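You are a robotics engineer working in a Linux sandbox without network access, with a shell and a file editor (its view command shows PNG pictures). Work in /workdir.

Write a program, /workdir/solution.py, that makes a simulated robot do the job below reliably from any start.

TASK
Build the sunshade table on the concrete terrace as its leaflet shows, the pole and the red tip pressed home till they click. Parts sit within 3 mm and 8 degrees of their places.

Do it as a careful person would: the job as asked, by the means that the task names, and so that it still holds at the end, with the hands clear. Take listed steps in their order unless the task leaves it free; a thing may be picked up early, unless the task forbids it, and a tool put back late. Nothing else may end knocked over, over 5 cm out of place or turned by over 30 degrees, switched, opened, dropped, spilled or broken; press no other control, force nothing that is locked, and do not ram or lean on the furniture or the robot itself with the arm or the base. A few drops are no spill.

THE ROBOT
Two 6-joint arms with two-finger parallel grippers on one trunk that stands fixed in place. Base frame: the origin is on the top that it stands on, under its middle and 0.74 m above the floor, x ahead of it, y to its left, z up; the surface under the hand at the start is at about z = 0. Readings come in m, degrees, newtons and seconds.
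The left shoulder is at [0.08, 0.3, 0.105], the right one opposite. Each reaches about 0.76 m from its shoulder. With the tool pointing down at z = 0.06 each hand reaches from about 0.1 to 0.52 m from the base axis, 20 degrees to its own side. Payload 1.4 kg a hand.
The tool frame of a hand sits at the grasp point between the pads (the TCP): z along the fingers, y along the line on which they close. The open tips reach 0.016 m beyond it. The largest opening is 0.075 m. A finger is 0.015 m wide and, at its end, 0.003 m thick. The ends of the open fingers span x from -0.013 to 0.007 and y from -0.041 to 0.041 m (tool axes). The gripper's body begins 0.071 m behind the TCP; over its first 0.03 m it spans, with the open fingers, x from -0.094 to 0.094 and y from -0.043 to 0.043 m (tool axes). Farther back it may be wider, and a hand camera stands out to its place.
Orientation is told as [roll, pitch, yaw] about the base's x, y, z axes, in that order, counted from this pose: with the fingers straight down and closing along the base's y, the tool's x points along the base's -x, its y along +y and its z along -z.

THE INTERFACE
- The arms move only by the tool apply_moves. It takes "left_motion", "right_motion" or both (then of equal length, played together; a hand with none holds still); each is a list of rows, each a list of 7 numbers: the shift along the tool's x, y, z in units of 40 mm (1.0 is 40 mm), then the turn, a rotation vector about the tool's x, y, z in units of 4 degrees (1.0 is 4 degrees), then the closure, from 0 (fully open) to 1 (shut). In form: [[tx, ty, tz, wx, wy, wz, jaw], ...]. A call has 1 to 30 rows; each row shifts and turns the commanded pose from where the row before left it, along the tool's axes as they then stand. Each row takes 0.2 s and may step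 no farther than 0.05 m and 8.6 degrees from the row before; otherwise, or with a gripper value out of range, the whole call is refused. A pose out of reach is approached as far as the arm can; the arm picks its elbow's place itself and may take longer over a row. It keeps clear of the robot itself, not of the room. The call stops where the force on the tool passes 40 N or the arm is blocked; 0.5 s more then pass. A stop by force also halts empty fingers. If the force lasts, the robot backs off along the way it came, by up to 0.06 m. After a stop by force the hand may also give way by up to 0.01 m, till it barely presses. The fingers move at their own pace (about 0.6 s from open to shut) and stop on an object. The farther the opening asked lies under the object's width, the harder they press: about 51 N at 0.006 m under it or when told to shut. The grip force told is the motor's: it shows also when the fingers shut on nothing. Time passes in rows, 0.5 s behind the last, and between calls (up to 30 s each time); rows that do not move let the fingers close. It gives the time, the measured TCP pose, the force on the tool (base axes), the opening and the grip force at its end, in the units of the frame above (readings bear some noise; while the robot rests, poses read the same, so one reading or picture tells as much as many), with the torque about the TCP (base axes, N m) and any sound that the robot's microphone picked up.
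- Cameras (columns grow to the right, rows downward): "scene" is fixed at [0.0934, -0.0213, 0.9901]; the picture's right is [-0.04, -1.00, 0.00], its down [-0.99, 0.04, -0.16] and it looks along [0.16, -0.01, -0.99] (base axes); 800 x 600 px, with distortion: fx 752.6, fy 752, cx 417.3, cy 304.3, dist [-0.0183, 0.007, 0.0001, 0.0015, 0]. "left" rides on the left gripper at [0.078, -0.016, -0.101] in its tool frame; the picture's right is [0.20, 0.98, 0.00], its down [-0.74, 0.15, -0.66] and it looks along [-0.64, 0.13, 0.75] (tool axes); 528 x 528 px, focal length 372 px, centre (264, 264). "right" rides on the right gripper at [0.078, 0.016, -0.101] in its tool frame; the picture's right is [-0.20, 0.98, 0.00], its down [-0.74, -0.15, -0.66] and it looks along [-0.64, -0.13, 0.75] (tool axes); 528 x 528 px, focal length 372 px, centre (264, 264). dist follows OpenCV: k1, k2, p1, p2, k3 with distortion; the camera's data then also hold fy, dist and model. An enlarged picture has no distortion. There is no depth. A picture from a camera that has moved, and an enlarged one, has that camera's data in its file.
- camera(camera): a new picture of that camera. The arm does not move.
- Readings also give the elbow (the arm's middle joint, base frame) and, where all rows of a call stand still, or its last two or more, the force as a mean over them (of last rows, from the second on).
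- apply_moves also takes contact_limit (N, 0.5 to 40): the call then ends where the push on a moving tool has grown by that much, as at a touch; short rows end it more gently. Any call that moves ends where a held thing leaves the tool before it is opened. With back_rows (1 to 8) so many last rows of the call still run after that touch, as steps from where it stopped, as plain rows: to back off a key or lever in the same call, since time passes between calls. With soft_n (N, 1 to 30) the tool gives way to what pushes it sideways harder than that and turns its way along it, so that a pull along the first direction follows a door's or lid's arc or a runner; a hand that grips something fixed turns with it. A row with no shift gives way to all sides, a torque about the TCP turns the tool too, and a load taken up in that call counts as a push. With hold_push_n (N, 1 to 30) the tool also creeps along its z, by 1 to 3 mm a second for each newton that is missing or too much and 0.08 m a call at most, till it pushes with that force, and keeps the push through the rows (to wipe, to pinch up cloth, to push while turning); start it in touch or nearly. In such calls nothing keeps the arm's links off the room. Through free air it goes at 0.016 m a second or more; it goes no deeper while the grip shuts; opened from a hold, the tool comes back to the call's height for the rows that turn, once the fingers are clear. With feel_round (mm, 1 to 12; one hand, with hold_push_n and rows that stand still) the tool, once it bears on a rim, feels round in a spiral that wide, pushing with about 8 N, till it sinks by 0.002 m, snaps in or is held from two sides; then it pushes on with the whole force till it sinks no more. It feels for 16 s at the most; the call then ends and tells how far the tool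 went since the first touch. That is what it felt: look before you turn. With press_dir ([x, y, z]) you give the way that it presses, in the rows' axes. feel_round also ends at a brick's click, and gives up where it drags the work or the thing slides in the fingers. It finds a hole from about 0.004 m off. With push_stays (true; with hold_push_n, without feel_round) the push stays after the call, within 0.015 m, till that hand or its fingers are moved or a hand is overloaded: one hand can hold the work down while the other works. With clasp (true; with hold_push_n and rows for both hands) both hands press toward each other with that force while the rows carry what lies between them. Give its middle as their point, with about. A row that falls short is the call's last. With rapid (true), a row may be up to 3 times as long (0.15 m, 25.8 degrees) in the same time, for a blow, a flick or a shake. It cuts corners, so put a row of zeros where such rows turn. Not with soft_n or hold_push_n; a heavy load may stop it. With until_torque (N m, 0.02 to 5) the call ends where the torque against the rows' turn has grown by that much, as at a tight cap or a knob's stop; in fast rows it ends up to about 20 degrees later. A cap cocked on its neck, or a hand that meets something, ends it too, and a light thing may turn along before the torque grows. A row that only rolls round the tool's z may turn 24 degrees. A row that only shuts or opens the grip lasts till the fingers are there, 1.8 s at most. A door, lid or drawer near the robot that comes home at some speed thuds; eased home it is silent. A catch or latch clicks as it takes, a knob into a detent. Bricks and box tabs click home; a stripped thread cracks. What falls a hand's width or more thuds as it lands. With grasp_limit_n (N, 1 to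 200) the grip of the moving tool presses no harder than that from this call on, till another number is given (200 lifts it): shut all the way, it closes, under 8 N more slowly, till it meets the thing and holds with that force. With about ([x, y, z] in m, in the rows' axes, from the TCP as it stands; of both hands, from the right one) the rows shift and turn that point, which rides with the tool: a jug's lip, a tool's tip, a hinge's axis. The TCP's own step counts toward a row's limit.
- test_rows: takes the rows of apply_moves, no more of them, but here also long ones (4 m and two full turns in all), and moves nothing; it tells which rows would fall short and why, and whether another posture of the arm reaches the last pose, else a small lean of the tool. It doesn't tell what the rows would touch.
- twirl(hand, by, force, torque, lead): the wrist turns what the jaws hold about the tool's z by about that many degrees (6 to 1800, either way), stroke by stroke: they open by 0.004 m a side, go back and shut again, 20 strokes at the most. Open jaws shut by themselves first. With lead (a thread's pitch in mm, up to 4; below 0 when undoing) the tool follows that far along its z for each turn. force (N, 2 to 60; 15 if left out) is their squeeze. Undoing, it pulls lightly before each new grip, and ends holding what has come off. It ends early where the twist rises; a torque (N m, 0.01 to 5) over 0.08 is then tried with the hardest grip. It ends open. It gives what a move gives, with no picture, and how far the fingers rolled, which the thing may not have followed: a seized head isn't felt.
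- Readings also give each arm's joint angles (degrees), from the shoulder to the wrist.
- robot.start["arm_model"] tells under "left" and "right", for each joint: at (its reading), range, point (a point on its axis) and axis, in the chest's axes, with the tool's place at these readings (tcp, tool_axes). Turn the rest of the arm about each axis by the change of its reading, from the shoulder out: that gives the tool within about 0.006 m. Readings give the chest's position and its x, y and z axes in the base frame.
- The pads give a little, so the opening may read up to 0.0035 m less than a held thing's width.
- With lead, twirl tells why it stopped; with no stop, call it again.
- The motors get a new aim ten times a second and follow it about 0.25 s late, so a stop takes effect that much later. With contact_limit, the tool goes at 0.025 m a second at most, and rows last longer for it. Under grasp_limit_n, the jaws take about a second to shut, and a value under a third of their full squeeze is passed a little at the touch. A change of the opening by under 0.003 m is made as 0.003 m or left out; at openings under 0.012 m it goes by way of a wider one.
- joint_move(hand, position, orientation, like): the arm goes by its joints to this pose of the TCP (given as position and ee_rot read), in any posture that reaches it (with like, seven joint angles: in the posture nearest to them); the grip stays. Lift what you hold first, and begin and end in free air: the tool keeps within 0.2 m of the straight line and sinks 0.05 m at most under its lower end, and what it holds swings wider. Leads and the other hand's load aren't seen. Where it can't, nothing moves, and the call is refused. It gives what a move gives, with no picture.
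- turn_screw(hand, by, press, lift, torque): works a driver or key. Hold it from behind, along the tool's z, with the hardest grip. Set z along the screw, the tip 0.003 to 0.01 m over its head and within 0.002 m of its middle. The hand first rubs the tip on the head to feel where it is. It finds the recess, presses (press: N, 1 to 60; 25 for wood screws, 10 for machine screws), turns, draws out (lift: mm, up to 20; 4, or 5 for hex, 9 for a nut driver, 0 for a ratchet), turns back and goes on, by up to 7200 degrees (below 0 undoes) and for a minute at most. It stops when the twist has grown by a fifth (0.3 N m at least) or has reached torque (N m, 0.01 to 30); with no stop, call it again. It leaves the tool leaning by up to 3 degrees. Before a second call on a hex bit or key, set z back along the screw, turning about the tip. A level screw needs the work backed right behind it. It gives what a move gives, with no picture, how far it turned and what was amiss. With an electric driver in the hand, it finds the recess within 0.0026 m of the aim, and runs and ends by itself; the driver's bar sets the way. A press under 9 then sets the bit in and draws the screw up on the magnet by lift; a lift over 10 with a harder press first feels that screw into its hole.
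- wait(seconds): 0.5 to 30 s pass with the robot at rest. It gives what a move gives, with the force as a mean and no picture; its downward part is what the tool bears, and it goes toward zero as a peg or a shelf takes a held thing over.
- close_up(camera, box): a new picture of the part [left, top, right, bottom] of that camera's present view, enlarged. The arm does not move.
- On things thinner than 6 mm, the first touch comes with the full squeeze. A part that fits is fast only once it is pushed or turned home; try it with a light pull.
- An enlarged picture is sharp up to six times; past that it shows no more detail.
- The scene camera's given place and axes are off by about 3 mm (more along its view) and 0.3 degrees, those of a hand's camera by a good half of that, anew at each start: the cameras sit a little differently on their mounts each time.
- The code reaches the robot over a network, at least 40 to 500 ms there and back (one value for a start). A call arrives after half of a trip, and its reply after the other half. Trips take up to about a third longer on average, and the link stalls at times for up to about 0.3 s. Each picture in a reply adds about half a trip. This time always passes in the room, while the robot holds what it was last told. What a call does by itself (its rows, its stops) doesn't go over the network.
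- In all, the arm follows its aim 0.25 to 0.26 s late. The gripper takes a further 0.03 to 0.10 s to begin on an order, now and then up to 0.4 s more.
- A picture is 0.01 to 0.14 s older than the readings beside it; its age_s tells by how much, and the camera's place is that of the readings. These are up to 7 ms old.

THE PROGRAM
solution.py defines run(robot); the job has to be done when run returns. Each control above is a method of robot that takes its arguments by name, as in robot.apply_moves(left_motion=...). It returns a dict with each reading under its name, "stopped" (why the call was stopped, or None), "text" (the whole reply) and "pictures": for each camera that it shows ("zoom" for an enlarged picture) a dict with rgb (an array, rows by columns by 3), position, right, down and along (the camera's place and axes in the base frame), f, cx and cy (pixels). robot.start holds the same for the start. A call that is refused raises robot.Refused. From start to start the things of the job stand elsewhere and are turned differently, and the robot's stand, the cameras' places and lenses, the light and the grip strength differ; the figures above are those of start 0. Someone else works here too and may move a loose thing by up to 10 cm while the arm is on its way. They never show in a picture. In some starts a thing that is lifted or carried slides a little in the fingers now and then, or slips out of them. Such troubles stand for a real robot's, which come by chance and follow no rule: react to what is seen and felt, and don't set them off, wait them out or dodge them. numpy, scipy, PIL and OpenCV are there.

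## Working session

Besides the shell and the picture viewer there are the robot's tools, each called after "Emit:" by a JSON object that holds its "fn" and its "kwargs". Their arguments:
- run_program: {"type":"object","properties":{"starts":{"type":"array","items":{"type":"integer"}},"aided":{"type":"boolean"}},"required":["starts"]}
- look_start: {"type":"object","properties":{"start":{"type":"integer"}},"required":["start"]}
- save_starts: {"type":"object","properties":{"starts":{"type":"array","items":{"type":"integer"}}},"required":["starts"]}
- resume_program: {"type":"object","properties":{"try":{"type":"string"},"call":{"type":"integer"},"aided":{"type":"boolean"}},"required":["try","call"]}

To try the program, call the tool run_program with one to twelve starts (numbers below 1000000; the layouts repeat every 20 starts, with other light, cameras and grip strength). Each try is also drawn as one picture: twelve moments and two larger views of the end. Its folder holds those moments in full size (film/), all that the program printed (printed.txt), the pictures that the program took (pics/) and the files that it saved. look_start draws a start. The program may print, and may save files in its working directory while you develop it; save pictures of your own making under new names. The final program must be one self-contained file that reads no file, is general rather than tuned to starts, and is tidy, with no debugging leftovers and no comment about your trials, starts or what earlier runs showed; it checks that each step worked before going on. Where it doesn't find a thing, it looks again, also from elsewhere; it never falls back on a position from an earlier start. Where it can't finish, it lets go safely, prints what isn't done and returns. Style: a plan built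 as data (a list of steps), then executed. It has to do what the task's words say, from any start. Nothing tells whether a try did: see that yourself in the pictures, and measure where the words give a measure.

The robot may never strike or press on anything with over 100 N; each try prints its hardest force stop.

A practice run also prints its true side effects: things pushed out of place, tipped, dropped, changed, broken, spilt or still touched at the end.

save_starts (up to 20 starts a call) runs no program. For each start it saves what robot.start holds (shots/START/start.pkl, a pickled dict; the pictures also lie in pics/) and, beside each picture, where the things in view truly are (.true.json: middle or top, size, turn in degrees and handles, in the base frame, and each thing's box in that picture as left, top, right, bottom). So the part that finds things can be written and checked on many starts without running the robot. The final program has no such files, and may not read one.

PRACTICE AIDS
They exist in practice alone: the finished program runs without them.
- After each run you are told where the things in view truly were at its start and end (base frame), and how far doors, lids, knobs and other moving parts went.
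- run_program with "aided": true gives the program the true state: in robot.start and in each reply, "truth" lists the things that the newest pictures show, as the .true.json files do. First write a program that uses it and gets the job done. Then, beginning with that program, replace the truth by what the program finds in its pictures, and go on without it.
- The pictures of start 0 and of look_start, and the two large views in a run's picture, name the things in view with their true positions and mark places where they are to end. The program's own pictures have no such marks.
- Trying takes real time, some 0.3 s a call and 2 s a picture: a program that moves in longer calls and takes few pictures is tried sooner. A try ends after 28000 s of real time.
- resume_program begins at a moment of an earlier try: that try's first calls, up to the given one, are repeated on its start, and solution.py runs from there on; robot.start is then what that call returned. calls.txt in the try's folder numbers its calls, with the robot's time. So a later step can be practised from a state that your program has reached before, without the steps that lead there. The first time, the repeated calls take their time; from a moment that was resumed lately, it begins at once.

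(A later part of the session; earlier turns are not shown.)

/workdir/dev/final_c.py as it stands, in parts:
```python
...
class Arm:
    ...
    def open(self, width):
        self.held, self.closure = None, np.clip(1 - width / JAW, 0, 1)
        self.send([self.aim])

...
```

Emit:
{"fn": "run_program", "kwargs": {"starts": [94,95,96,97,98,99,100,101,102,103,104,105], "aided": false}}

```text
start 94: the program ran to its end; ended at 1554 s after 871 calls; force stops 0; side effects: none; picture: runs/040_start94/film.png
truly, at the start (base frame, m): toy stool middle [0.223, -0.081, 0.025], turned 119.0 degrees; toy stool middle [0.206, -0.191, 0.019], turned -17.0 degrees; short paper sleeve middle [0.227, 0.052, 0.021], turned 45.0 degrees; round table top middle [0.38, 0.07, 0.015], turned -90.0 degrees; long paper sleeve middle [0.236, 0.232, 0.025], turned -7.0 degrees; large canopy middle [0.381, -0.277, 0.027], turned -132.0 degrees; small canopy middle [0.236, -0.356, 0.02], turned -169.0 degrees; bamboo pole middle [0.385, 0.162, 0.084], turned 90.0 degrees; sunshade tip middle [0.316, 0.115, 0.013], turned 67.0 degrees; concrete terrace middle [0.33, -0.08, 0.015], turned -90.0 degrees; sunshade work board middle [0.34, -0.08, 0.012], turned -90.0 degrees; sunshade table leaflet middle [0.606, -0.099, 0.133], turned -89.0 degrees; tower staircase middle [0.275, -0.6, 0.035], turned -90.0 degrees; water chute middle [0.438, -0.667, 0.048], turned -90.0 degrees; wooden parts holder middle [0.41, -0.675, 0.044], turned -90.0 degrees; beaded lane line middle [0.375, -0.675, 0.023], turned -90.0 degrees
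truly, at the end (base frame, m): toy stool middle [0.329, -0.031, 0.029], turned 100.0 degrees; short paper sleeve middle [0.329, -0.079, 0.039], turned 20.0 degrees; round table top middle [0.329, -0.079, 0.058], turned -119.0 degrees; large canopy middle [0.329, -0.081, 0.109], turned -89.0 degrees; small canopy middle [0.33, -0.08, 0.132], turned -50.0 degrees; sunshade tip middle [0.329, -0.079, 0.158], turned -175.0 degrees; tower staircase middle [0.275, -0.6, 0.035], turned -90.0 degrees; slide tower middle [0.275, -0.68, 0.041], turned -90.0 degrees; beaded lane line middle [0.375, -0.675, 0.023], turned -90.0 degrees; wooden parts holder middle [0.41, -0.675, 0.044], turned -90.0 degrees; water chute middle [0.438, -0.667, 0.048], turned -90.0 degrees; striped lifebuoy middle [0.225, -0.745, 0.007], turned -90.0 degrees; concrete terrace middle [0.329, -0.079, 0.015], turned -90.0 degrees; sunshade work board middle [0.34, -0.08, 0.012], turned -90.0 degrees
The sunshade table is built.

start 95: the program ran to its end; ended at 1546 s after 834 calls; force stops 0; side effects: none; picture: runs/040_start95/film.png
truly, at the start (base frame, m): toy stool middle [0.226, -0.08, 0.025], turned 117.0 degrees; toy stool middle [0.192, 0.019, 0.013], turned 66.0 degrees; short paper sleeve middle [0.432, 0.265, 0.021], turned 28.0 degrees; round table top middle [0.38, 0.12, 0.015], turned -90.0 degrees; long paper sleeve middle [0.26, 0.264, 0.031], turned -29.0 degrees; large canopy middle [0.38, -0.197, 0.027], turned -90.0 degrees; small canopy middle [0.239, -0.322, 0.019], turned -82.0 degrees; bamboo pole middle [0.385, 0.212, 0.084], turned 90.0 degrees; sunshade tip middle [0.221, 0.162, 0.013], turned -57.0 degrees; concrete terrace middle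 [0.33, -0.03, 0.015], turned -90.0 degrees; tower staircase middle [0.275, -0.55, 0.035], turned -90.0 degrees; sunshade work board middle [0.34, -0.03, 0.012], turned -90.0 degrees; water chute middle [0.438, -0.617, 0.048], turned -90.0 degrees; sunshade table leaflet middle [0.61, 0.039, 0.133], turned -92.0 degrees; wooden parts holder middle [0.41, -0.625, 0.044], turned -90.0 degrees; beaded lane line middle [0.375, -0.625, 0.023], turned -90.0 degrees
truly, at the end (base frame, m): toy stool middle [0.33, 0.018, 0.029], turned 147.0 degrees; toy stool middle [0.33, -0.078, 0.029], turned 160.0 degrees; short paper sleeve middle [0.33, -0.03, 0.039], turned -1.0 degrees; round table top middle [0.33, -0.03, 0.058], turned -101.0 degrees; long paper sleeve middle [0.331, -0.031, 0.087], turned -110.0 degrees; large canopy middle [0.332, -0.032, 0.109], turned -50.0 degrees; small canopy middle [0.331, -0.031, 0.132], turned -50.0 degrees; bamboo pole middle [0.33, -0.03, 0.084], turned 81.0 degrees; sunshade tip middle [0.33, -0.03, 0.158], turned 120.0 degrees
small canopy onto the pole: the right arm was stopped: stopped in row 19 (right hand): the held thing left the tool; the commanded pose is now the measured one
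The sunshade table is built.

start 96: the program ran to its end; ended at 1575 s after 859 calls; force stops 0; side effects: none; picture: runs/040_start96/film.png
truly, at the start (base frame, m): toy stool middle [0.232, -0.072, 0.025], turned -118.0 degrees; short paper sleeve middle [0.264, 0.205, 0.021], turned -32.0 degrees; round table top middle [0.38, 0.17, 0.015], turned -90.0 degrees; long paper sleeve middle [0.311, 0.242, 0.031], turned -108.0 degrees; large canopy middle [0.389, -0.167, 0.027], turned 76.0 degrees; small canopy middle [0.237, -0.277, 0.018], turned 27.0 degrees; bamboo pole middle [0.385, 0.262, 0.084], turned 90.0 degrees; sunshade tip middle [0.362, 0.341, 0.007], turned 115.0 degrees; wooden parts holder middle [0.41, -0.575, 0.044], turned -90.0 degrees; sunshade table leaflet middle [0.593, -0.083, 0.133], turned -88.0 degrees; sunshade work board middle [0.34, 0.02, 0.012], turned -90.0 degrees; concrete terrace middle [0.33, 0.02, 0.015], turned -90.0 degrees
truly, at the end (base frame, m): toy stool middle [0.329, 0.069, 0.029], turned -78.0 degrees; toy stool middle [0.329, -0.028, 0.029], turned -81.0 degrees; short paper sleeve middle [0.329, 0.02, 0.039], turned -63.0 degrees; round table top middle [0.329, 0.02, 0.058], turned -117.0 degrees; long paper sleeve middle [0.329, 0.02, 0.087], turned -163.0 degrees; large canopy middle [0.328, 0.023, 0.109], turned 110.0 degrees; small canopy middle [0.328, 0.021, 0.132], turned 150.0 degrees; bamboo pole middle [0.329, 0.021, 0.084], turned 10.0 degrees; sunshade tip middle [0.329, 0.021, 0.158], turned -164.0 degrees
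The sunshade table is built.

start 97: the program ran to its end; ended at 1304 s after 873 calls; force stops 0; side effects: none; picture: runs/040_start97/film.png
truly, at the start (base frame, m): toy stool middle [0.133, 0.013, 0.013], turned -92.0 degrees; toy stool middle [0.18, -0.09, 0.025], turned 86.0 degrees; short paper sleeve middle [0.185, 0.09, 0.021], turned 74.0 degrees; round table top middle [0.33, 0.12, 0.015], turned -90.0 degrees; long paper sleeve middle [0.185, 0.16, 0.031], turned 149.0 degrees; large canopy middle [0.33, -0.197, 0.027], turned -90.0 degrees; small canopy middle [0.157, -0.244, 0.018], turned -2.0 degrees; bamboo pole middle [0.335, 0.212, 0.084], turned 90.0 degrees; sunshade tip middle [0.159, 0.24, 0.008], turned -162.0 degrees; concrete terrace middle [0.28, -0.03, 0.015], turned -90.0 degrees; sunshade work board middle [0.29, -0.03, 0.012], turned -90.0 degrees; sunshade table leaflet middle [0.541, 0.003, 0.133], turned -89.0 degrees; tower staircase middle [0.225, -0.55, 0.035], turned -90.0 degrees; water chute middle [0.388, -0.617, 0.048], turned -90.0 degrees; wooden parts holder middle [0.36, -0.625, 0.044], turned -90.0 degrees; beaded lane line middle [0.325, -0.625, 0.023], turned -90.0 degrees
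truly, at the end (base frame, m): toy stool middle [0.279, -0.079, 0.029], turned -39.0 degrees; toy stool middle [0.279, 0.017, 0.029], turned 76.0 degrees; round table top middle [0.279, -0.031, 0.058], turned -110.0 degrees; large canopy middle [0.28, -0.032, 0.109], turned -51.0 degrees; small canopy middle [0.279, -0.03, 0.132], turned 70.0 degrees; sunshade tip middle [0.279, -0.031, 0.158], turned 33.0 degrees; tower staircase middle [0.225, -0.55, 0.035], turned -90.0 degrees; water chute middle [0.388, -0.617, 0.048], turned -90.0 degrees; beaded lane line middle [0.325, -0.625, 0.023], turned -90.0 degrees; wooden parts holder middle [0.36, -0.625, 0.044], turned -90.0 degrees
The sunshade table is built.

start 98: the program ran to its end; ended at 1252 s after 820 calls; force stops 0; side effects: none; picture: runs/040_start98/film.png
truly, at the start (base frame, m): toy stool middle [0.228, -0.204, 0.025], turned 116.0 degrees; toy stool middle [0.198, -0.101, 0.013], turned -93.0 degrees; short paper sleeve middle [0.325, 0.041, 0.021], turned 178.0 degrees; round table top middle [0.38, 0.07, 0.015], turned -90.0 degrees; long paper sleeve middle [0.258, 0.206, 0.031], turned 97.0 degrees; large canopy middle [0.38, -0.247, 0.027], turned -90.0 degrees; small canopy middle [0.221, -0.339, 0.02], turned 155.0 degrees; bamboo pole middle [0.385, 0.162, 0.084], turned 90.0 degrees; sunshade tip middle [0.335, 0.128, 0.013], turned -155.0 degrees; concrete terrace middle [0.33, -0.08, 0.015], turned -90.0 degrees; sunshade work board middle [0.34, -0.08, 0.012], turned -90.0 degrees; sunshade table leaflet middle [0.592, -0.049, 0.133], turned -87.0 degrees; tower staircase middle [0.275, -0.6, 0.035], turned -90.0 degrees; water chute middle [0.438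, -0.667, 0.048], turned -90.0 degrees; wooden parts holder middle [0.41, -0.675, 0.044], turned -90.0 degrees; beaded lane line middle [0.375, -0.675, 0.023], turned -90.0 degrees
truly, at the end (base frame, m): toy stool middle [0.33, -0.032, 0.029], turned 147.0 degrees; toy stool middle [0.331, -0.127, 0.029], turned 55.0 degrees; short paper sleeve middle [0.33, -0.08, 0.039], turned 179.0 degrees; round table top middle [0.33, -0.08, 0.058], turned -111.0 degrees; large canopy middle [0.332, -0.081, 0.109], turned -50.0 degrees; small canopy middle [0.331, -0.081, 0.132], turned -89.0 degrees; sunshade tip middle [0.33, -0.08, 0.158], turned 79.0 degrees; slide tower middle [0.275, -0.68, 0.041], turned -90.0 degrees; beaded lane line middle [0.375, -0.675, 0.023], turned -90.0 degrees; water chute middle [0.438, -0.667, 0.048], turned -90.0 degrees; wooden parts holder middle [0.41, -0.675, 0.044], turned -90.0 degrees; striped lifebuoy middle [0.225, -0.745, 0.007], turned -90.0 degrees
The sunshade table is built.

start 99: the program ran to its end; ended at 1514 s after 939 calls; force stops 0; side effects: none; picture: runs/040_start99/film.png
truly, at the start (base frame, m): toy stool middle [0.193, -0.211, 0.013], turned -67.0 degrees; toy stool middle [0.187, -0.346, 0.013], turned 101.0 degrees; short paper sleeve middle [0.44, 0.15, 0.021], turned 160.0 degrees; round table top middle [0.38, 0.07, 0.015], turned -90.0 degrees; long paper sleeve middle [0.207, 0.229, 0.025], turned 179.0 degrees; large canopy middle [0.38, -0.247, 0.027], turned -90.0 degrees; small canopy middle [0.319, -0.375, 0.02], turned 82.0 degrees; bamboo pole middle [0.385, 0.162, 0.084], turned 90.0 degrees; sunshade tip middle [0.209, 0.025, 0.007], turned 74.0 degrees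; concrete terrace middle [0.33, -0.08, 0.015], turned -90.0 degrees; sunshade work board middle [0.34, -0.08, 0.012], turned -90.0 degrees; sunshade table leaflet middle [0.597, 0.031, 0.133], turned -94.0 degrees; wooden parts holder middle [0.41, -0.675, 0.044], turned -90.0 degrees; beaded lane line middle [0.375, -0.675, 0.023], turned -90.0 degrees
truly, at the end (base frame, m): toy stool middle [0.33, -0.031, 0.029], turned -172.0 degrees; toy stool middle [0.33, -0.128, 0.029], turned 3.0 degrees; round table top middle [0.33, -0.08, 0.058], turned -116.0 degrees; large canopy middle [0.332, -0.081, 0.109], turned -49.0 degrees; small canopy middle [0.33, -0.079, 0.132], turned 150.0 degrees; sunshade tip middle [0.33, -0.08, 0.158], turned 162.0 degrees
The sunshade table is built.

start 100: the program ran to its end; ended at 1520 s after 934 calls; force stops 0; side effects: none; picture: runs/040_start100/film.png
truly, at the start (base frame, m): toy stool middle [0.247, -0.026, 0.025], turned -84.0 degrees; toy stool middle [0.327, -0.31, 0.013], turned -153.0 degrees; short paper sleeve middle [0.241, 0.05, 0.021], turned 106.0 degrees; round table top middle [0.38, 0.17, 0.015], turned -90.0 degrees; long paper sleeve middle [0.256, 0.115, 0.031], turned 121.0 degrees; large canopy middle [0.38, -0.147, 0.027], turned -90.0 degrees; small canopy middle [0.241, -0.289, 0.018], turned 42.0 degrees; bamboo pole middle [0.385, 0.262, 0.084], turned 90.0 degrees; sunshade tip middle [0.241, 0.262, 0.013], turned 106.0 degrees; tower staircase middle [0.275, -0.5, 0.035], turned -90.0 degrees; water chute middle [0.438, -0.567, 0.048], turned -90.0 degrees; wooden parts holder middle [0.41, -0.575, 0.044], turned -90.0 degrees; beaded lane line middle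 [0.375, -0.575, 0.023], turned -90.0 degrees; sunshade work board middle [0.34, 0.02, 0.012], turned -90.0 degrees; concrete terrace middle [0.33, 0.02, 0.015], turned -90.0 degrees; slide tower middle [0.275, -0.58, 0.041], turned -90.0 degrees
truly, at the end (base frame, m): toy stool middle [0.33, 0.068, 0.029], turned -65.0 degrees; toy stool middle [0.33, -0.028, 0.029], turned 20.0 degrees; short paper sleeve middle [0.329, 0.021, 0.039], turned 96.0 degrees; round table top middle [0.329, 0.021, 0.058], turned -118.0 degrees; long paper sleeve middle [0.329, 0.02, 0.087], turned 111.0 degrees; large canopy middle [0.329, 0.018, 0.109], turned -90.0 degrees; small canopy middle [0.328, 0.021, 0.132], turned 151.0 degrees; sunshade tip middle [0.329, 0.02, 0.158], turned 46.0 degrees; concrete terrace middle [0.329, 0.02, 0.015], turned -90.0 degrees; sunshade work board middle [0.34, 0.02, 0.012], turned -90.0 degrees
large canopy onto the pole: the large canopy did not sit as it should
The sunshade table is built.

start 101: the program ran to its end; ended at 1464 s after 823 calls; force stops 0; side effects: none; picture: runs/040_start101/film.png
truly, at the start (base frame, m): toy stool middle [0.234, 0.091, 0.025], turned 58.0 degrees; toy stool middle [0.19, -0.069, 0.013], turned 83.0 degrees; short paper sleeve middle [0.249, 0.015, 0.021], turned 46.0 degrees; round table top middle [0.38, 0.12, 0.015], turned -90.0 degrees; long paper sleeve middle [0.255, 0.137, 0.031], turned -4.0 degrees; large canopy middle [0.38, -0.197, 0.027], turned -90.0 degrees; small canopy middle [0.378, -0.329, 0.02], turned -156.0 degrees; bamboo pole middle [0.385, 0.212, 0.084], turned 90.0 degrees; sunshade tip middle [0.241, 0.229, 0.013], turned -140.0 degrees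; sunshade table leaflet middle [0.601, -0.122, 0.133], turned -93.0 degrees; concrete terrace middle [0.33, -0.03, 0.015], turned -90.0 degrees; tower staircase middle [0.275, -0.55, 0.035], turned -90.0 degrees; sunshade work board middle [0.34, -0.03, 0.012], turned -90.0 degrees; wooden parts holder middle [0.41, -0.625, 0.044], turned -90.0 degrees; beaded lane line middle [0.375, -0.625, 0.023], turned -90.0 degrees
truly, at the end (base frame, m): toy stool middle [0.33, 0.018, 0.029], turned 139.0 degrees; toy stool middle [0.331, -0.079, 0.029], turned -105.0 degrees; short paper sleeve middle [0.331, -0.031, 0.039], turned 20.0 degrees; round table top middle [0.331, -0.03, 0.058], turned -100.0 degrees; long paper sleeve middle [0.331, -0.03, 0.087], turned -25.0 degrees; large canopy middle [0.332, -0.032, 0.109], turned -50.0 degrees; small canopy middle [0.331, -0.031, 0.132], turned -90.0 degrees; bamboo pole middle [0.33, -0.031, 0.084], turned 25.0 degrees; sunshade tip middle [0.331, -0.03, 0.158], turned 78.0 degrees; tower staircase middle [0.275, -0.55, 0.035], turned -90.0 degrees; beaded lane line middle [0.375, -0.625, 0.023], turned -90.0 degrees; wooden parts holder middle [0.41, -0.625, 0.044], turned -90.0 degrees
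stool into the right well: the left arm was stopped: stopped in row 8 (left hand): the held thing left the tool; the commanded pose is now the measured one
stool into the right well: the right arm was stopped: stopped in row 13 (right hand): the held thing left the tool; the commanded pose is now the measured one
The sunshade table is built.

start 102: the program ran to its end; ended at 1621 s after 927 calls; force stops 0; side effects: none; picture: runs/040_start102/film.png
truly, at the start (base frame, m): toy stool middle [0.173, 0.139, 0.025], turned 156.0 degrees; toy stool middle [0.191, -0.015, 0.025], turned -18.0 degrees; short paper sleeve middle [0.316, 0.285, 0.015], turned 176.0 degrees; round table top middle [0.33, 0.12, 0.015], turned -90.0 degrees; long paper sleeve middle [0.156, 0.214, 0.025], turned -46.0 degrees; large canopy middle [0.33, -0.197, 0.027], turned -90.0 degrees; small canopy middle [0.349, -0.323, 0.02], turned 0.0 degrees; bamboo pole middle [0.335, 0.212, 0.084], turned 90.0 degrees; sunshade tip middle [0.154, -0.078, 0.007], turned 142.0 degrees; sunshade table leaflet middle [0.544, 0.089, 0.133], turned -91.0 degrees; concrete terrace middle [0.28, -0.03, 0.015], turned -90.0 degrees; sunshade work board middle [0.29, -0.03, 0.012], turned -90.0 degrees
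truly, at the end (base frame, m): toy stool middle [0.279, -0.079, 0.029], turned 118.0 degrees; toy stool middle [0.279, 0.017, 0.029], turned -7.0 degrees; short paper sleeve middle [0.279, -0.03, 0.039], turned 116.0 degrees; round table top middle [0.279, -0.031, 0.058], turned -110.0 degrees; large canopy middle [0.278, -0.033, 0.109], turned -129.0 degrees; small canopy middle [0.279, -0.03, 0.132], turned 70.0 degrees; bamboo pole middle [0.279, -0.031, 0.084], turned 11.0 degrees; sunshade tip middle [0.279, -0.031, 0.158], turned -53.0 degrees
large canopy onto the pole: the right arm was stopped: stopped in row 7 (right hand): the held thing left the tool; the commanded pose is now the measured one
red tip onto the pole: the red tip has not found its way in
The sunshade table is built.

start 103: the program ran to its end; ended at 1608 s after 848 calls; force stops 0; side effects: none; picture: runs/040_start103/film.png
truly, at the start (base frame, m): toy stool middle [0.188, 0.102, 0.013], turned 86.0 degrees; toy stool middle [0.226, -0.162, 0.025], turned -101.0 degrees; short paper sleeve middle [0.34, 0.264, 0.021], turned -101.0 degrees; round table top middle [0.38, 0.17, 0.015], turned -90.0 degrees; long paper sleeve middle [0.326, 0.187, 0.031], turned 100.0 degrees; large canopy middle [0.38, -0.147, 0.027], turned -90.0 degrees; small canopy middle [0.231, -0.277, 0.018], turned -127.0 degrees; bamboo pole middle [0.385, 0.262, 0.084], turned 90.0 degrees; tower staircase middle [0.275, -0.5, 0.035], turned -90.0 degrees; water chute middle [0.438, -0.567, 0.048], turned -90.0 degrees; wooden parts holder middle [0.41, -0.575, 0.044], turned -90.0 degrees; sunshade work board middle [0.34, 0.02, 0.012], turned -90.0 degrees; beaded lane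 line middle [0.375, -0.575, 0.023], turned -90.0 degrees; concrete terrace middle [0.33, 0.02, 0.015], turned -90.0 degrees; sunshade table leaflet middle [0.594, -0.03, 0.133], turned -91.0 degrees; striped lifebuoy middle [0.225, -0.645, 0.007], turned -90.0 degrees
truly, at the end (base frame, m): toy stool middle [0.329, -0.029, 0.029], turned -79.0 degrees; toy stool middle [0.329, 0.068, 0.029], turned -121.0 degrees; short paper sleeve middle [0.33, 0.02, 0.039], turned -144.0 degrees; round table top middle [0.329, 0.02, 0.058], turned -119.0 degrees; long paper sleeve middle [0.329, 0.019, 0.087], turned 72.0 degrees; large canopy middle [0.331, 0.019, 0.109], turned -50.0 degrees; small canopy middle [0.331, 0.02, 0.132], turned -10.0 degrees; sunshade tip middle [0.33, 0.02, 0.158], turned 9.0 degrees; tower staircase middle [0.275, -0.5, 0.035], turned -90.0 degrees; slide tower middle [0.275, -0.58, 0.041], turned -90.0 degrees; beaded lane line middle [0.375, -0.575, 0.023], turned -90.0 degrees; striped lifebuoy middle [0.225, -0.645, 0.007], turned -90.0 degrees; wooden parts holder middle [0.41, -0.575, 0.044], turned -90.0 degrees; water chute middle [0.438, -0.567, 0.048], turned -90.0 degrees
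red tip onto the pole: the red tip is no longer where it was
The sunshade table is built.

start 104: the program ran to its end; ended at 1177 s after 767 calls; force stops 0; side effects: none; picture: runs/040_start104/film.png
truly, at the start (base frame, m): toy stool middle [0.225, -0.227, 0.025], turned -17.0 degrees; toy stool middle [0.372, -0.315, 0.025], turned -78.0 degrees; short paper sleeve middle [0.231, -0.1, 0.021], turned 56.0 degrees; round table top middle [0.38, 0.12, 0.015], turned -90.0 degrees; long paper sleeve middle [0.339, 0.216, 0.031], turned 65.0 degrees; large canopy middle [0.38, -0.197, 0.027], turned -90.0 degrees; small canopy middle [0.231, -0.329, 0.018], turned 83.0 degrees; bamboo pole middle [0.385, 0.212, 0.084], turned 90.0 degrees; sunshade tip middle [0.343, 0.309, 0.007], turned -107.0 degrees; concrete terrace middle [0.33, -0.03, 0.015], turned -90.0 degrees; tower staircase middle [0.275, -0.55, 0.035], turned -90.0 degrees; sunshade work board middle [0.34, -0.03, 0.012], turned -90.0 degrees; water chute middle [0.438, -0.617, 0.048], turned -90.0 degrees; wooden parts holder middle [0.41, -0.625, 0.044], turned -90.0 degrees; beaded lane line middle [0.375, -0.625, 0.023], turned -90.0 degrees; sunshade table leaflet middle [0.583, -0.002, 0.133], turned -92.0 degrees
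truly, at the end (base frame, m): toy stool middle [0.33, -0.078, 0.029], turned -57.0 degrees; toy stool middle [0.33, 0.018, 0.029], turned -37.0 degrees; round table top middle [0.331, -0.029, 0.058], turned -120.0 degrees; large canopy middle [0.332, -0.031, 0.109], turned -50.0 degrees; small canopy middle [0.329, -0.03, 0.132], turned -170.0 degrees; sunshade tip middle [0.33, -0.03, 0.158], turned 121.0 degrees; tower staircase middle [0.275, -0.55, 0.035], turned -90.0 degrees; beaded lane line middle [0.375, -0.625, 0.023], turned -90.0 degrees; water chute middle [0.438, -0.617, 0.048], turned -90.0 degrees; wooden parts holder middle [0.41, -0.625, 0.044], turned -90.0 degrees; striped lifebuoy middle [0.225, -0.695, 0.007], turned -90.0 degrees
red tip onto the pole: the red tip is no longer where it was
The sunshade table is built.

start 105: the program ran to its end; ended at 1511 s after 955 calls; force stops 0; side effects: none; picture: runs/040_start105/film.png
truly, at the start (base frame, m): toy stool middle [0.185, -0.221, 0.013], turned 77.0 degrees; toy stool middle [0.222, -0.31, 0.013], turned 0.0 degrees; short paper sleeve middle [0.231, 0.118, 0.021], turned -158.0 degrees; round table top middle [0.38, 0.17, 0.015], turned -90.0 degrees; long paper sleeve middle [0.212, 0.073, 0.025], turned 123.0 degrees; large canopy middle [0.38, -0.147, 0.027], turned -90.0 degrees; small canopy middle [0.295, -0.236, 0.02], turned -90.0 degrees; bamboo pole middle [0.38, 0.262, 0.084], turned 90.0 degrees; sunshade tip middle [0.236, -0.041, 0.013], turned 133.0 degrees; water chute middle [0.438, -0.567, 0.048], turned -90.0 degrees; wooden parts holder middle [0.41, -0.575, 0.044], turned -90.0 degrees; beaded lane line middle [0.375, -0.575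, 0.023], turned -90.0 degrees; sunshade work board middle [0.34, 0.02, 0.012], turned -90.0 degrees; concrete terrace middle [0.33, 0.02, 0.015], turned -90.0 degrees; sunshade table leaflet middle [0.591, 0.049, 0.133], turned -85.0 degrees; slide tower middle [0.275, -0.58, 0.041], turned -90.0 degrees
truly, at the end (base frame, m): toy stool middle [0.33, -0.028, 0.029], turned -122.0 degrees; toy stool middle [0.33, 0.068, 0.029], turned 148.0 degrees; short paper sleeve middle [0.33, 0.02, 0.039], turned -177.0 degrees; round table top middle [0.33, 0.02, 0.058], turned -108.0 degrees; long paper sleeve middle [0.33, 0.02, 0.087], turned 104.0 degrees; large canopy middle [0.331, 0.019, 0.109], turned -50.0 degrees; small canopy middle [0.33, 0.019, 0.132], turned -48.0 degrees; bamboo pole middle [0.33, 0.02, 0.084], turned 74.0 degrees; sunshade tip middle [0.33, 0.019, 0.158], turned -98.0 degrees; tower staircase middle [0.275, -0.5, 0.035], turned -90.0 degrees; slide tower middle [0.275, -0.58, 0.041], turned -90.0 degrees; beaded lane line middle [0.375, -0.575, 0.023], turned -90.0 degrees; striped lifebuoy middle [0.225, -0.645, 0.007], turned -90.0 degrees; wooden parts holder middle [0.41, -0.575, 0.044], turned -90.0 degrees; water chute middle [0.438, -0.567, 0.048], turned -90.0 degrees
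The sunshade table is built.
```

```bash
cd /workdir && ls runs/040_start94 runs/040_start94/film && ls runs/040_start94/pics | tail -8 && python3 -c "
from PIL import Image
print(Image.open('runs/040_start94/film.png').size)
import glob
for f in sorted(glob.glob('runs/040_start94/film/*'))[-4:]:
    try: print(f,Image.open(f).size)
    except Exception as e: print(f,e)"
```

```text
runs/040_start94:
calls.txt
film
film.png
pics
printed.txt
solution.py

runs/040_start94/film:
00_0s.png
01_59s.png
02_119s.png
03_194s.png
04_320s.png
05_480s.png
06_630s.png
07_827s.png
08_999s.png
09_1185s.png
10_1343s.png
11_1554s.png
919_zoom.json
919_zoom.png
920_zoom.json
920_zoom.png
921_zoom.json
921_zoom.png
922_zoom.json
922_zoom.png
(1280, 1000)
runs/040_start94/film/08_999s.png (640, 400)
runs/040_start94/film/09_1185s.png (640, 400)
runs/040_start94/film/10_1343s.png (640, 400)
runs/040_start94/film/11_1554s.png (640, 400)
```

View /workdir/runs/040_start94/film.png

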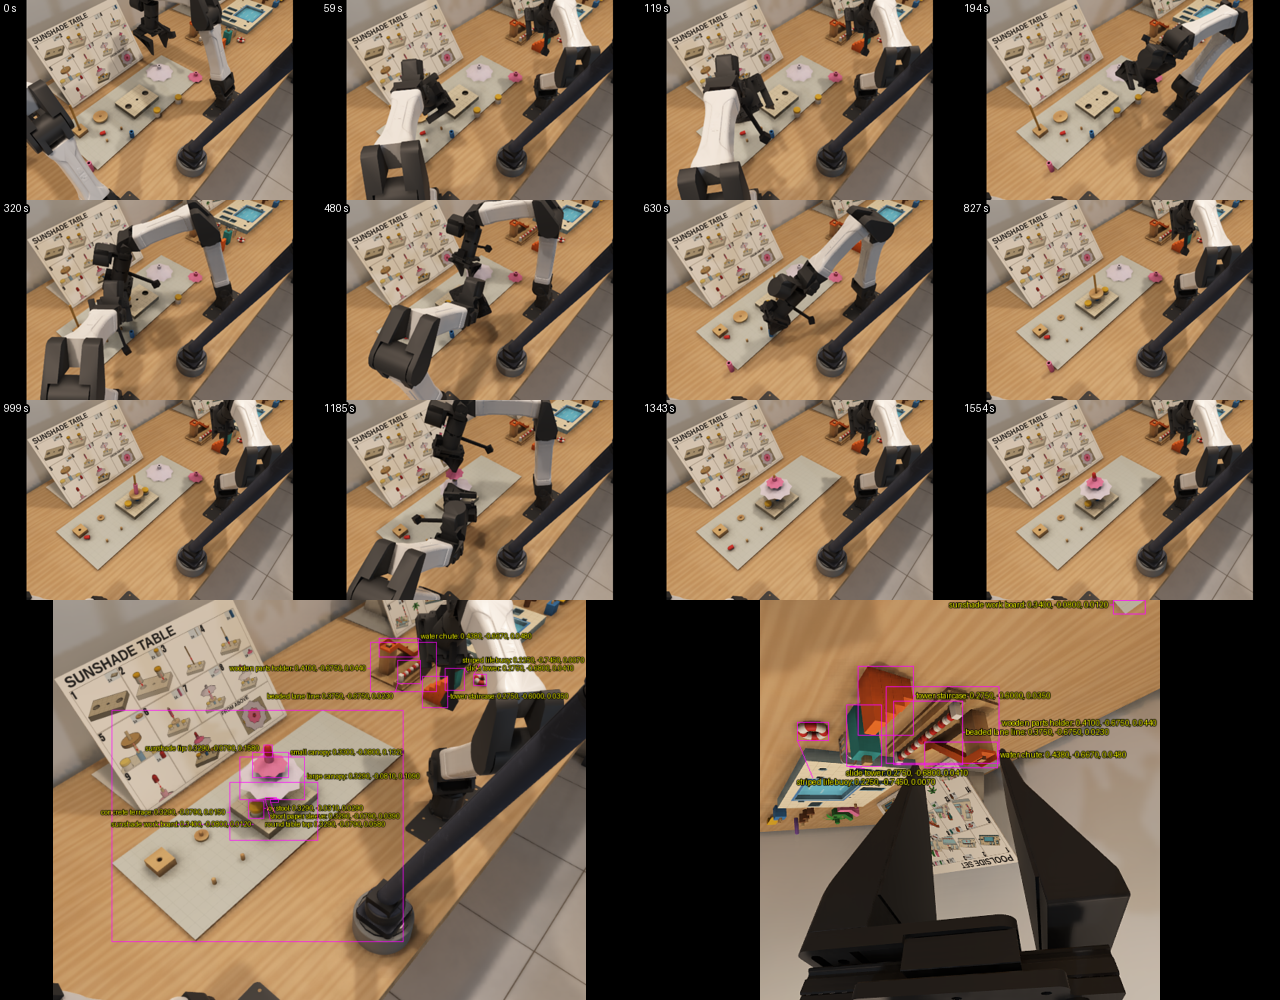

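```bash
cd /workdir && python3 - <<'E'
import glob,cv2,numpy as np
T=[]
for s in range(94,106):
    d='runs/040_start%d'%s
    a=cv2.imread(sorted(glob.glob(d+'/film/*.png'))[-1])[60:380,110:470]
    z=sorted(glob.glob(d+'/pics/*_zoom.png'),key=lambda f:int(f.split('/')[-1].split('_')[0]))[-2]
    b=cv2.resize(cv2.imread(z),(427,320))[:,53:373]
    t=np.hstack([a,b]);cv2.putText(t,str(s),(4,20),0,.7,(0,255,0),2);T.append(t)
cv2.imwrite('view/a.png',np.vstack([np.hstack(T[i:i+3]) for i in range(0,12,3)]))
E
```

```text
(no output)
```

View /workdir/view/a.png

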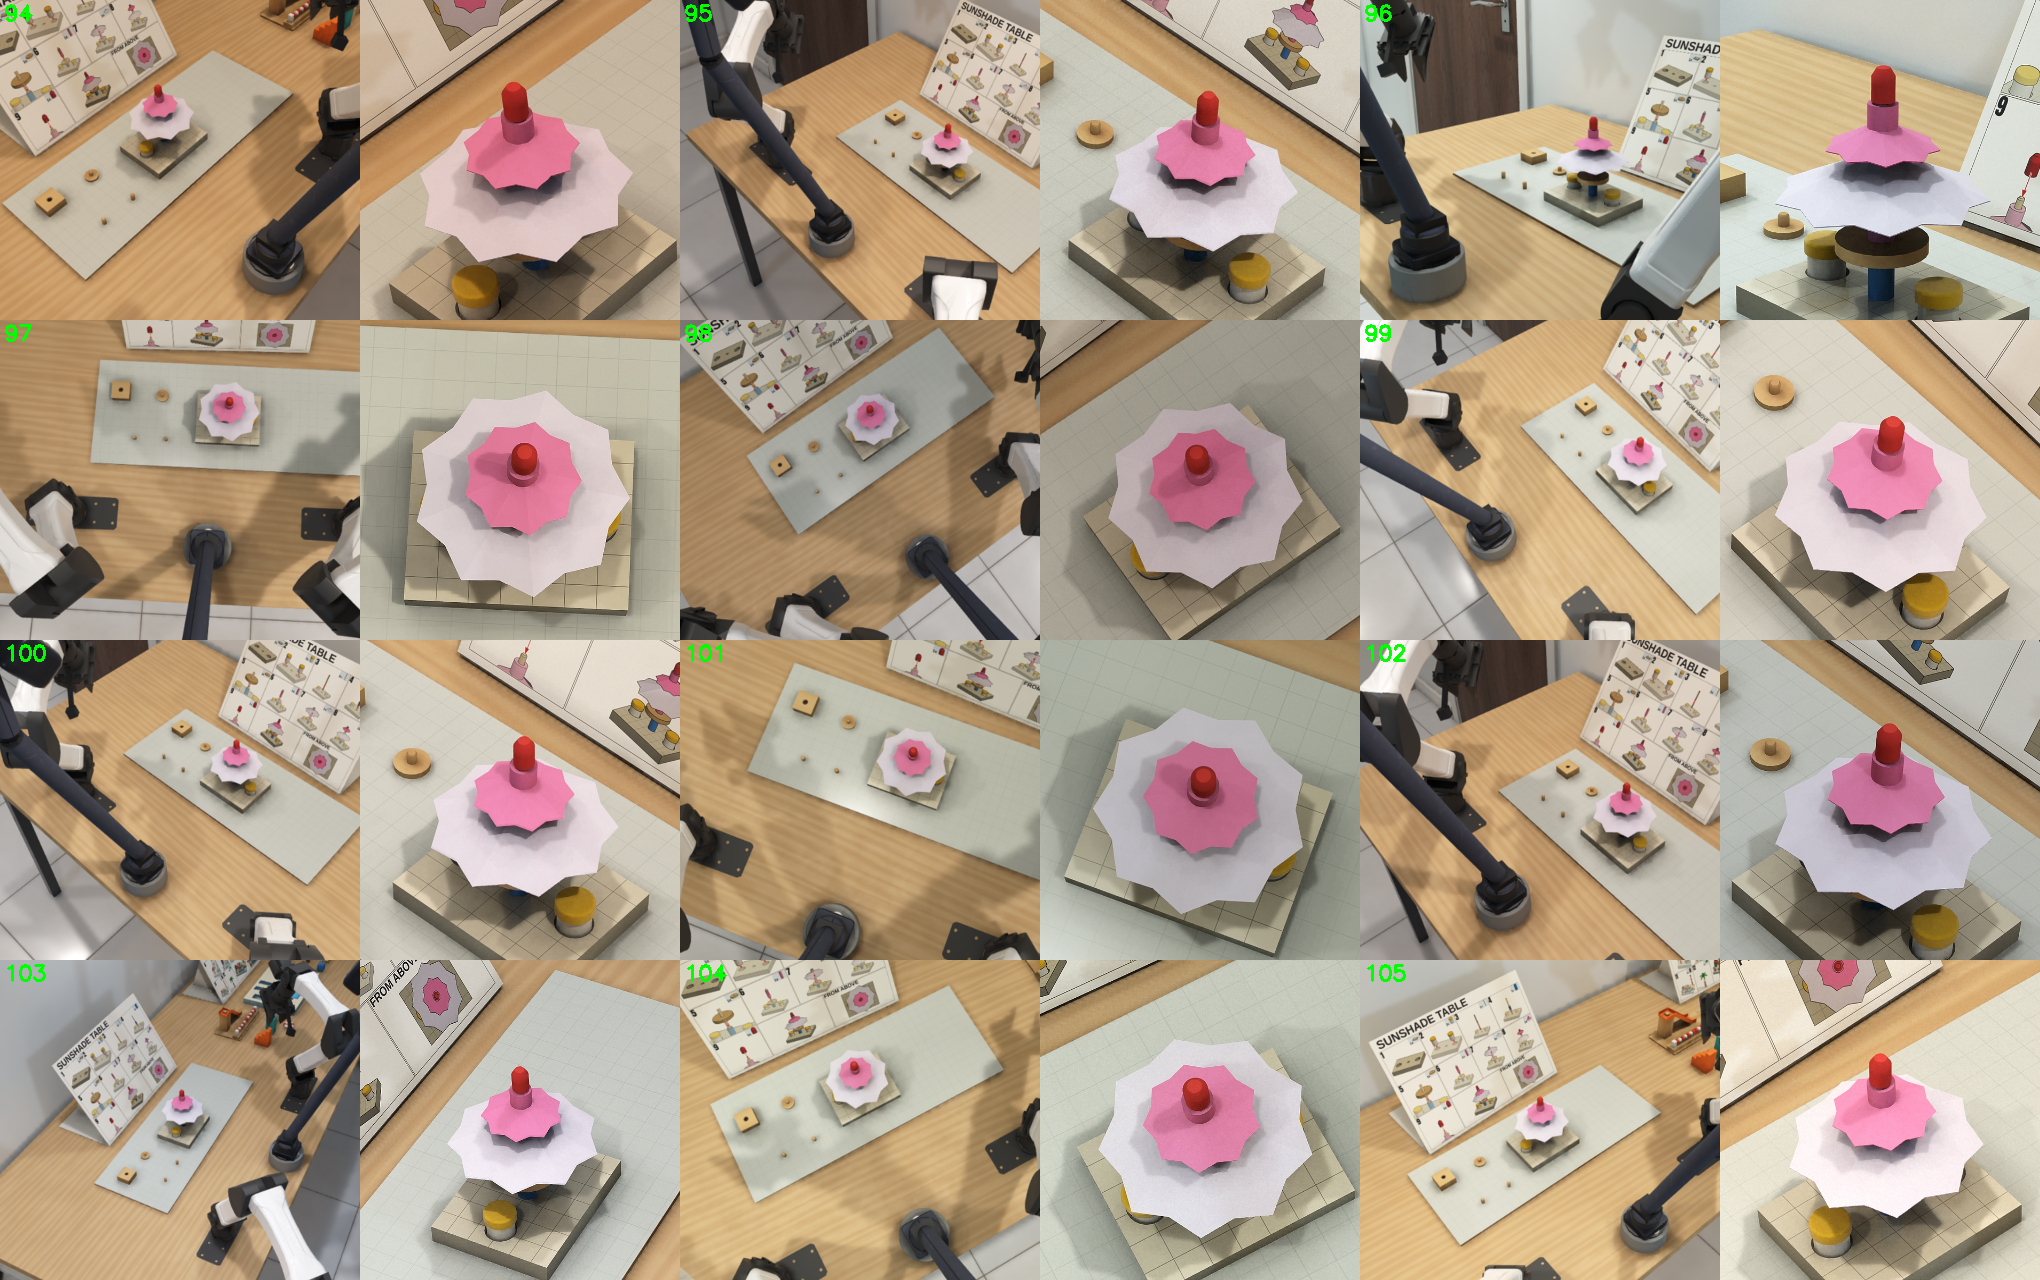

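```bash
cd /workdir && head -3 runs/040_start101/calls.txt | cut -c1-200; for s in $(seq 94 105); do d=runs/040_start$s; echo "$s snaps=$(grep -c -i -E 'snap|click' $d/calls.txt) thuds=$(grep -c -i thud $d/calls.txt) stops=$(grep -c -i 'stopped' $d/calls.txt) same=$(cmp -s solution.py $d/solution.py && echo y)"; done; cmp solution.py dev/final_c.py && echo final; grep -h -i -E "thud|stopped" runs/040_start*/calls.txt | cut -c1-200 | head -20
```

```text
1 2.1 s apply_moves
2 3.7 s apply_moves
3 4.0 s camera
94 snaps=0 thuds=0 stops=0 same=y
95 snaps=0 thuds=0 stops=0 same=y
96 snaps=0 thuds=0 stops=0 same=y
97 snaps=0 thuds=0 stops=0 same=y
98 snaps=0 thuds=0 stops=0 same=y
99 snaps=0 thuds=0 stops=0 same=y
100 snaps=0 thuds=0 stops=0 same=y
101 snaps=0 thuds=0 stops=0 same=y
102 snaps=0 thuds=0 stops=0 same=y
103 snaps=0 thuds=0 stops=0 same=y
104 snaps=0 thuds=0 stops=0 same=y
105 snaps=0 thuds=0 stops=0 same=y
final
```

```bash
cd /workdir && python3 - <<'E'
import glob,cv2,numpy as np
T=[]
for s,ks in (94,(7,8)),(95,(9,10)),(101,(4,5)),(102,(7,8)):
    fs=sorted(glob.glob('runs/040_start%d/film/*.png'%s))
    for k in ks:
        a=cv2.resize(cv2.imread(fs[k])[40:380,90:550],None,fx=1.05,fy=1.05);cv2.putText(a,'%d %s'%(s,fs[k].split('_')[-1][:-4]),(4,20),0,.7,(0,255,0),2);T.append(a)
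cv2.imwrite('view/a.png',np.vstack([np.hstack(T[i:i+4]) for i in range(0,8,4)]))
E
grep -n -E "^\s*#|  # " solution.py | cut -c1-150
```

```text
26:# ---------------------------------------------------------------- poses
106:# ---------------------------------------------------------------- shapes
107:# An edge is a row: point, direction, and 1 for a thin dark line or 0 for a step in colour.
244:# ---------------------------------------------------------------- the kit
245:# The terrace and what stands about it are given in the frame of the site: on the table
246:# under the terrace's middle, x toward the leaflet, y along the work board.
248:COLOURS = {  # hue and its spread in degrees, least and most saturation, least brightness
371:            count = period // (4 if self.size > 0.09 else 10) | 1  # odd, so that no two are half a turn apart
396:# ---------------------------------------------------------------- the plan
397:# seat: y and z of the part's foot on the terrace, in mm.  mouth: the foot's height when the fit begins.
398:# on_pole: it goes over the pole, not into the terrace.  press: it is pressed till it clicks, with up to so many N.
414:# ---------------------------------------------------------------- pictures
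619:                # An outline may look a little swollen or shrunk, which tells nothing about its distance.
648:# ---------------------------------------------------------------- arms
738:# The fingers, and their ends most of all, may come closer to the work than the rest of an arm.
744:# Expected size of an arm's errors: base pose, joint zeros, camera mount, backlash.
981:# ---------------------------------------------------------------- planning
1094:# ---------------------------------------------------------------- getting ready
1279:# ---------------------------------------------------------------- finding the parts
1281:# Ever finer searches for a part that leans: its tilts in degrees, the step and the reach of its shifts in mm.
1446:        least = 0.7 if part.kind.holder and not on_holder else 0.55  # the wooden parts look much like the table
1463:        if part.kind is POLE and part.pose is not None:  # its ends look alike, but it topples away from its foot
1511:# ---------------------------------------------------------------- choosing grasps
1512:# A grasp is the tool's pose in the part's frame.  A round part looks the same after a turn about its axis,
1513:# so a grasp stands for all its turns, and the turn is chosen anew for picking up and for putting down.
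1609:        short = (1 - self.care) * 2.5 * MM  # at a pinch, the fingers may come to rest on something just before the end
1629:        if step.on_pole and part.shape.radius < 30 * MM:  # the hand's camera should see the pole beside the part
1743:# ---------------------------------------------------------------- looking closely
1745:# Ever larger slips in the fingers: step of the swing in degrees, spans of the slide in mm, and how unlikely it is.
2009:# ---------------------------------------------------------------- building
```

View /workdir/view/a.png

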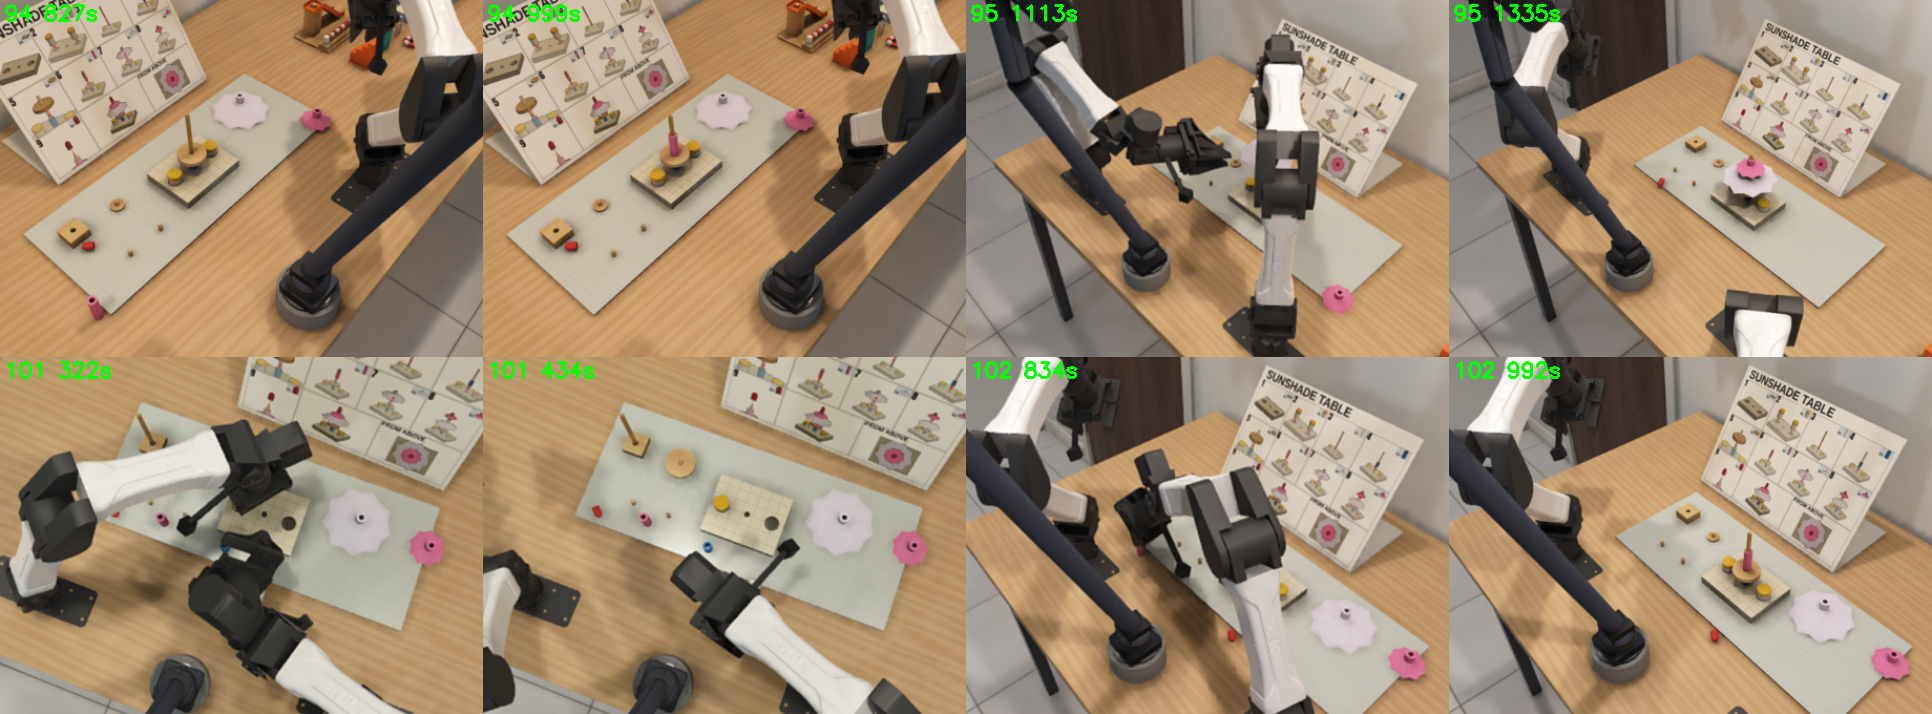

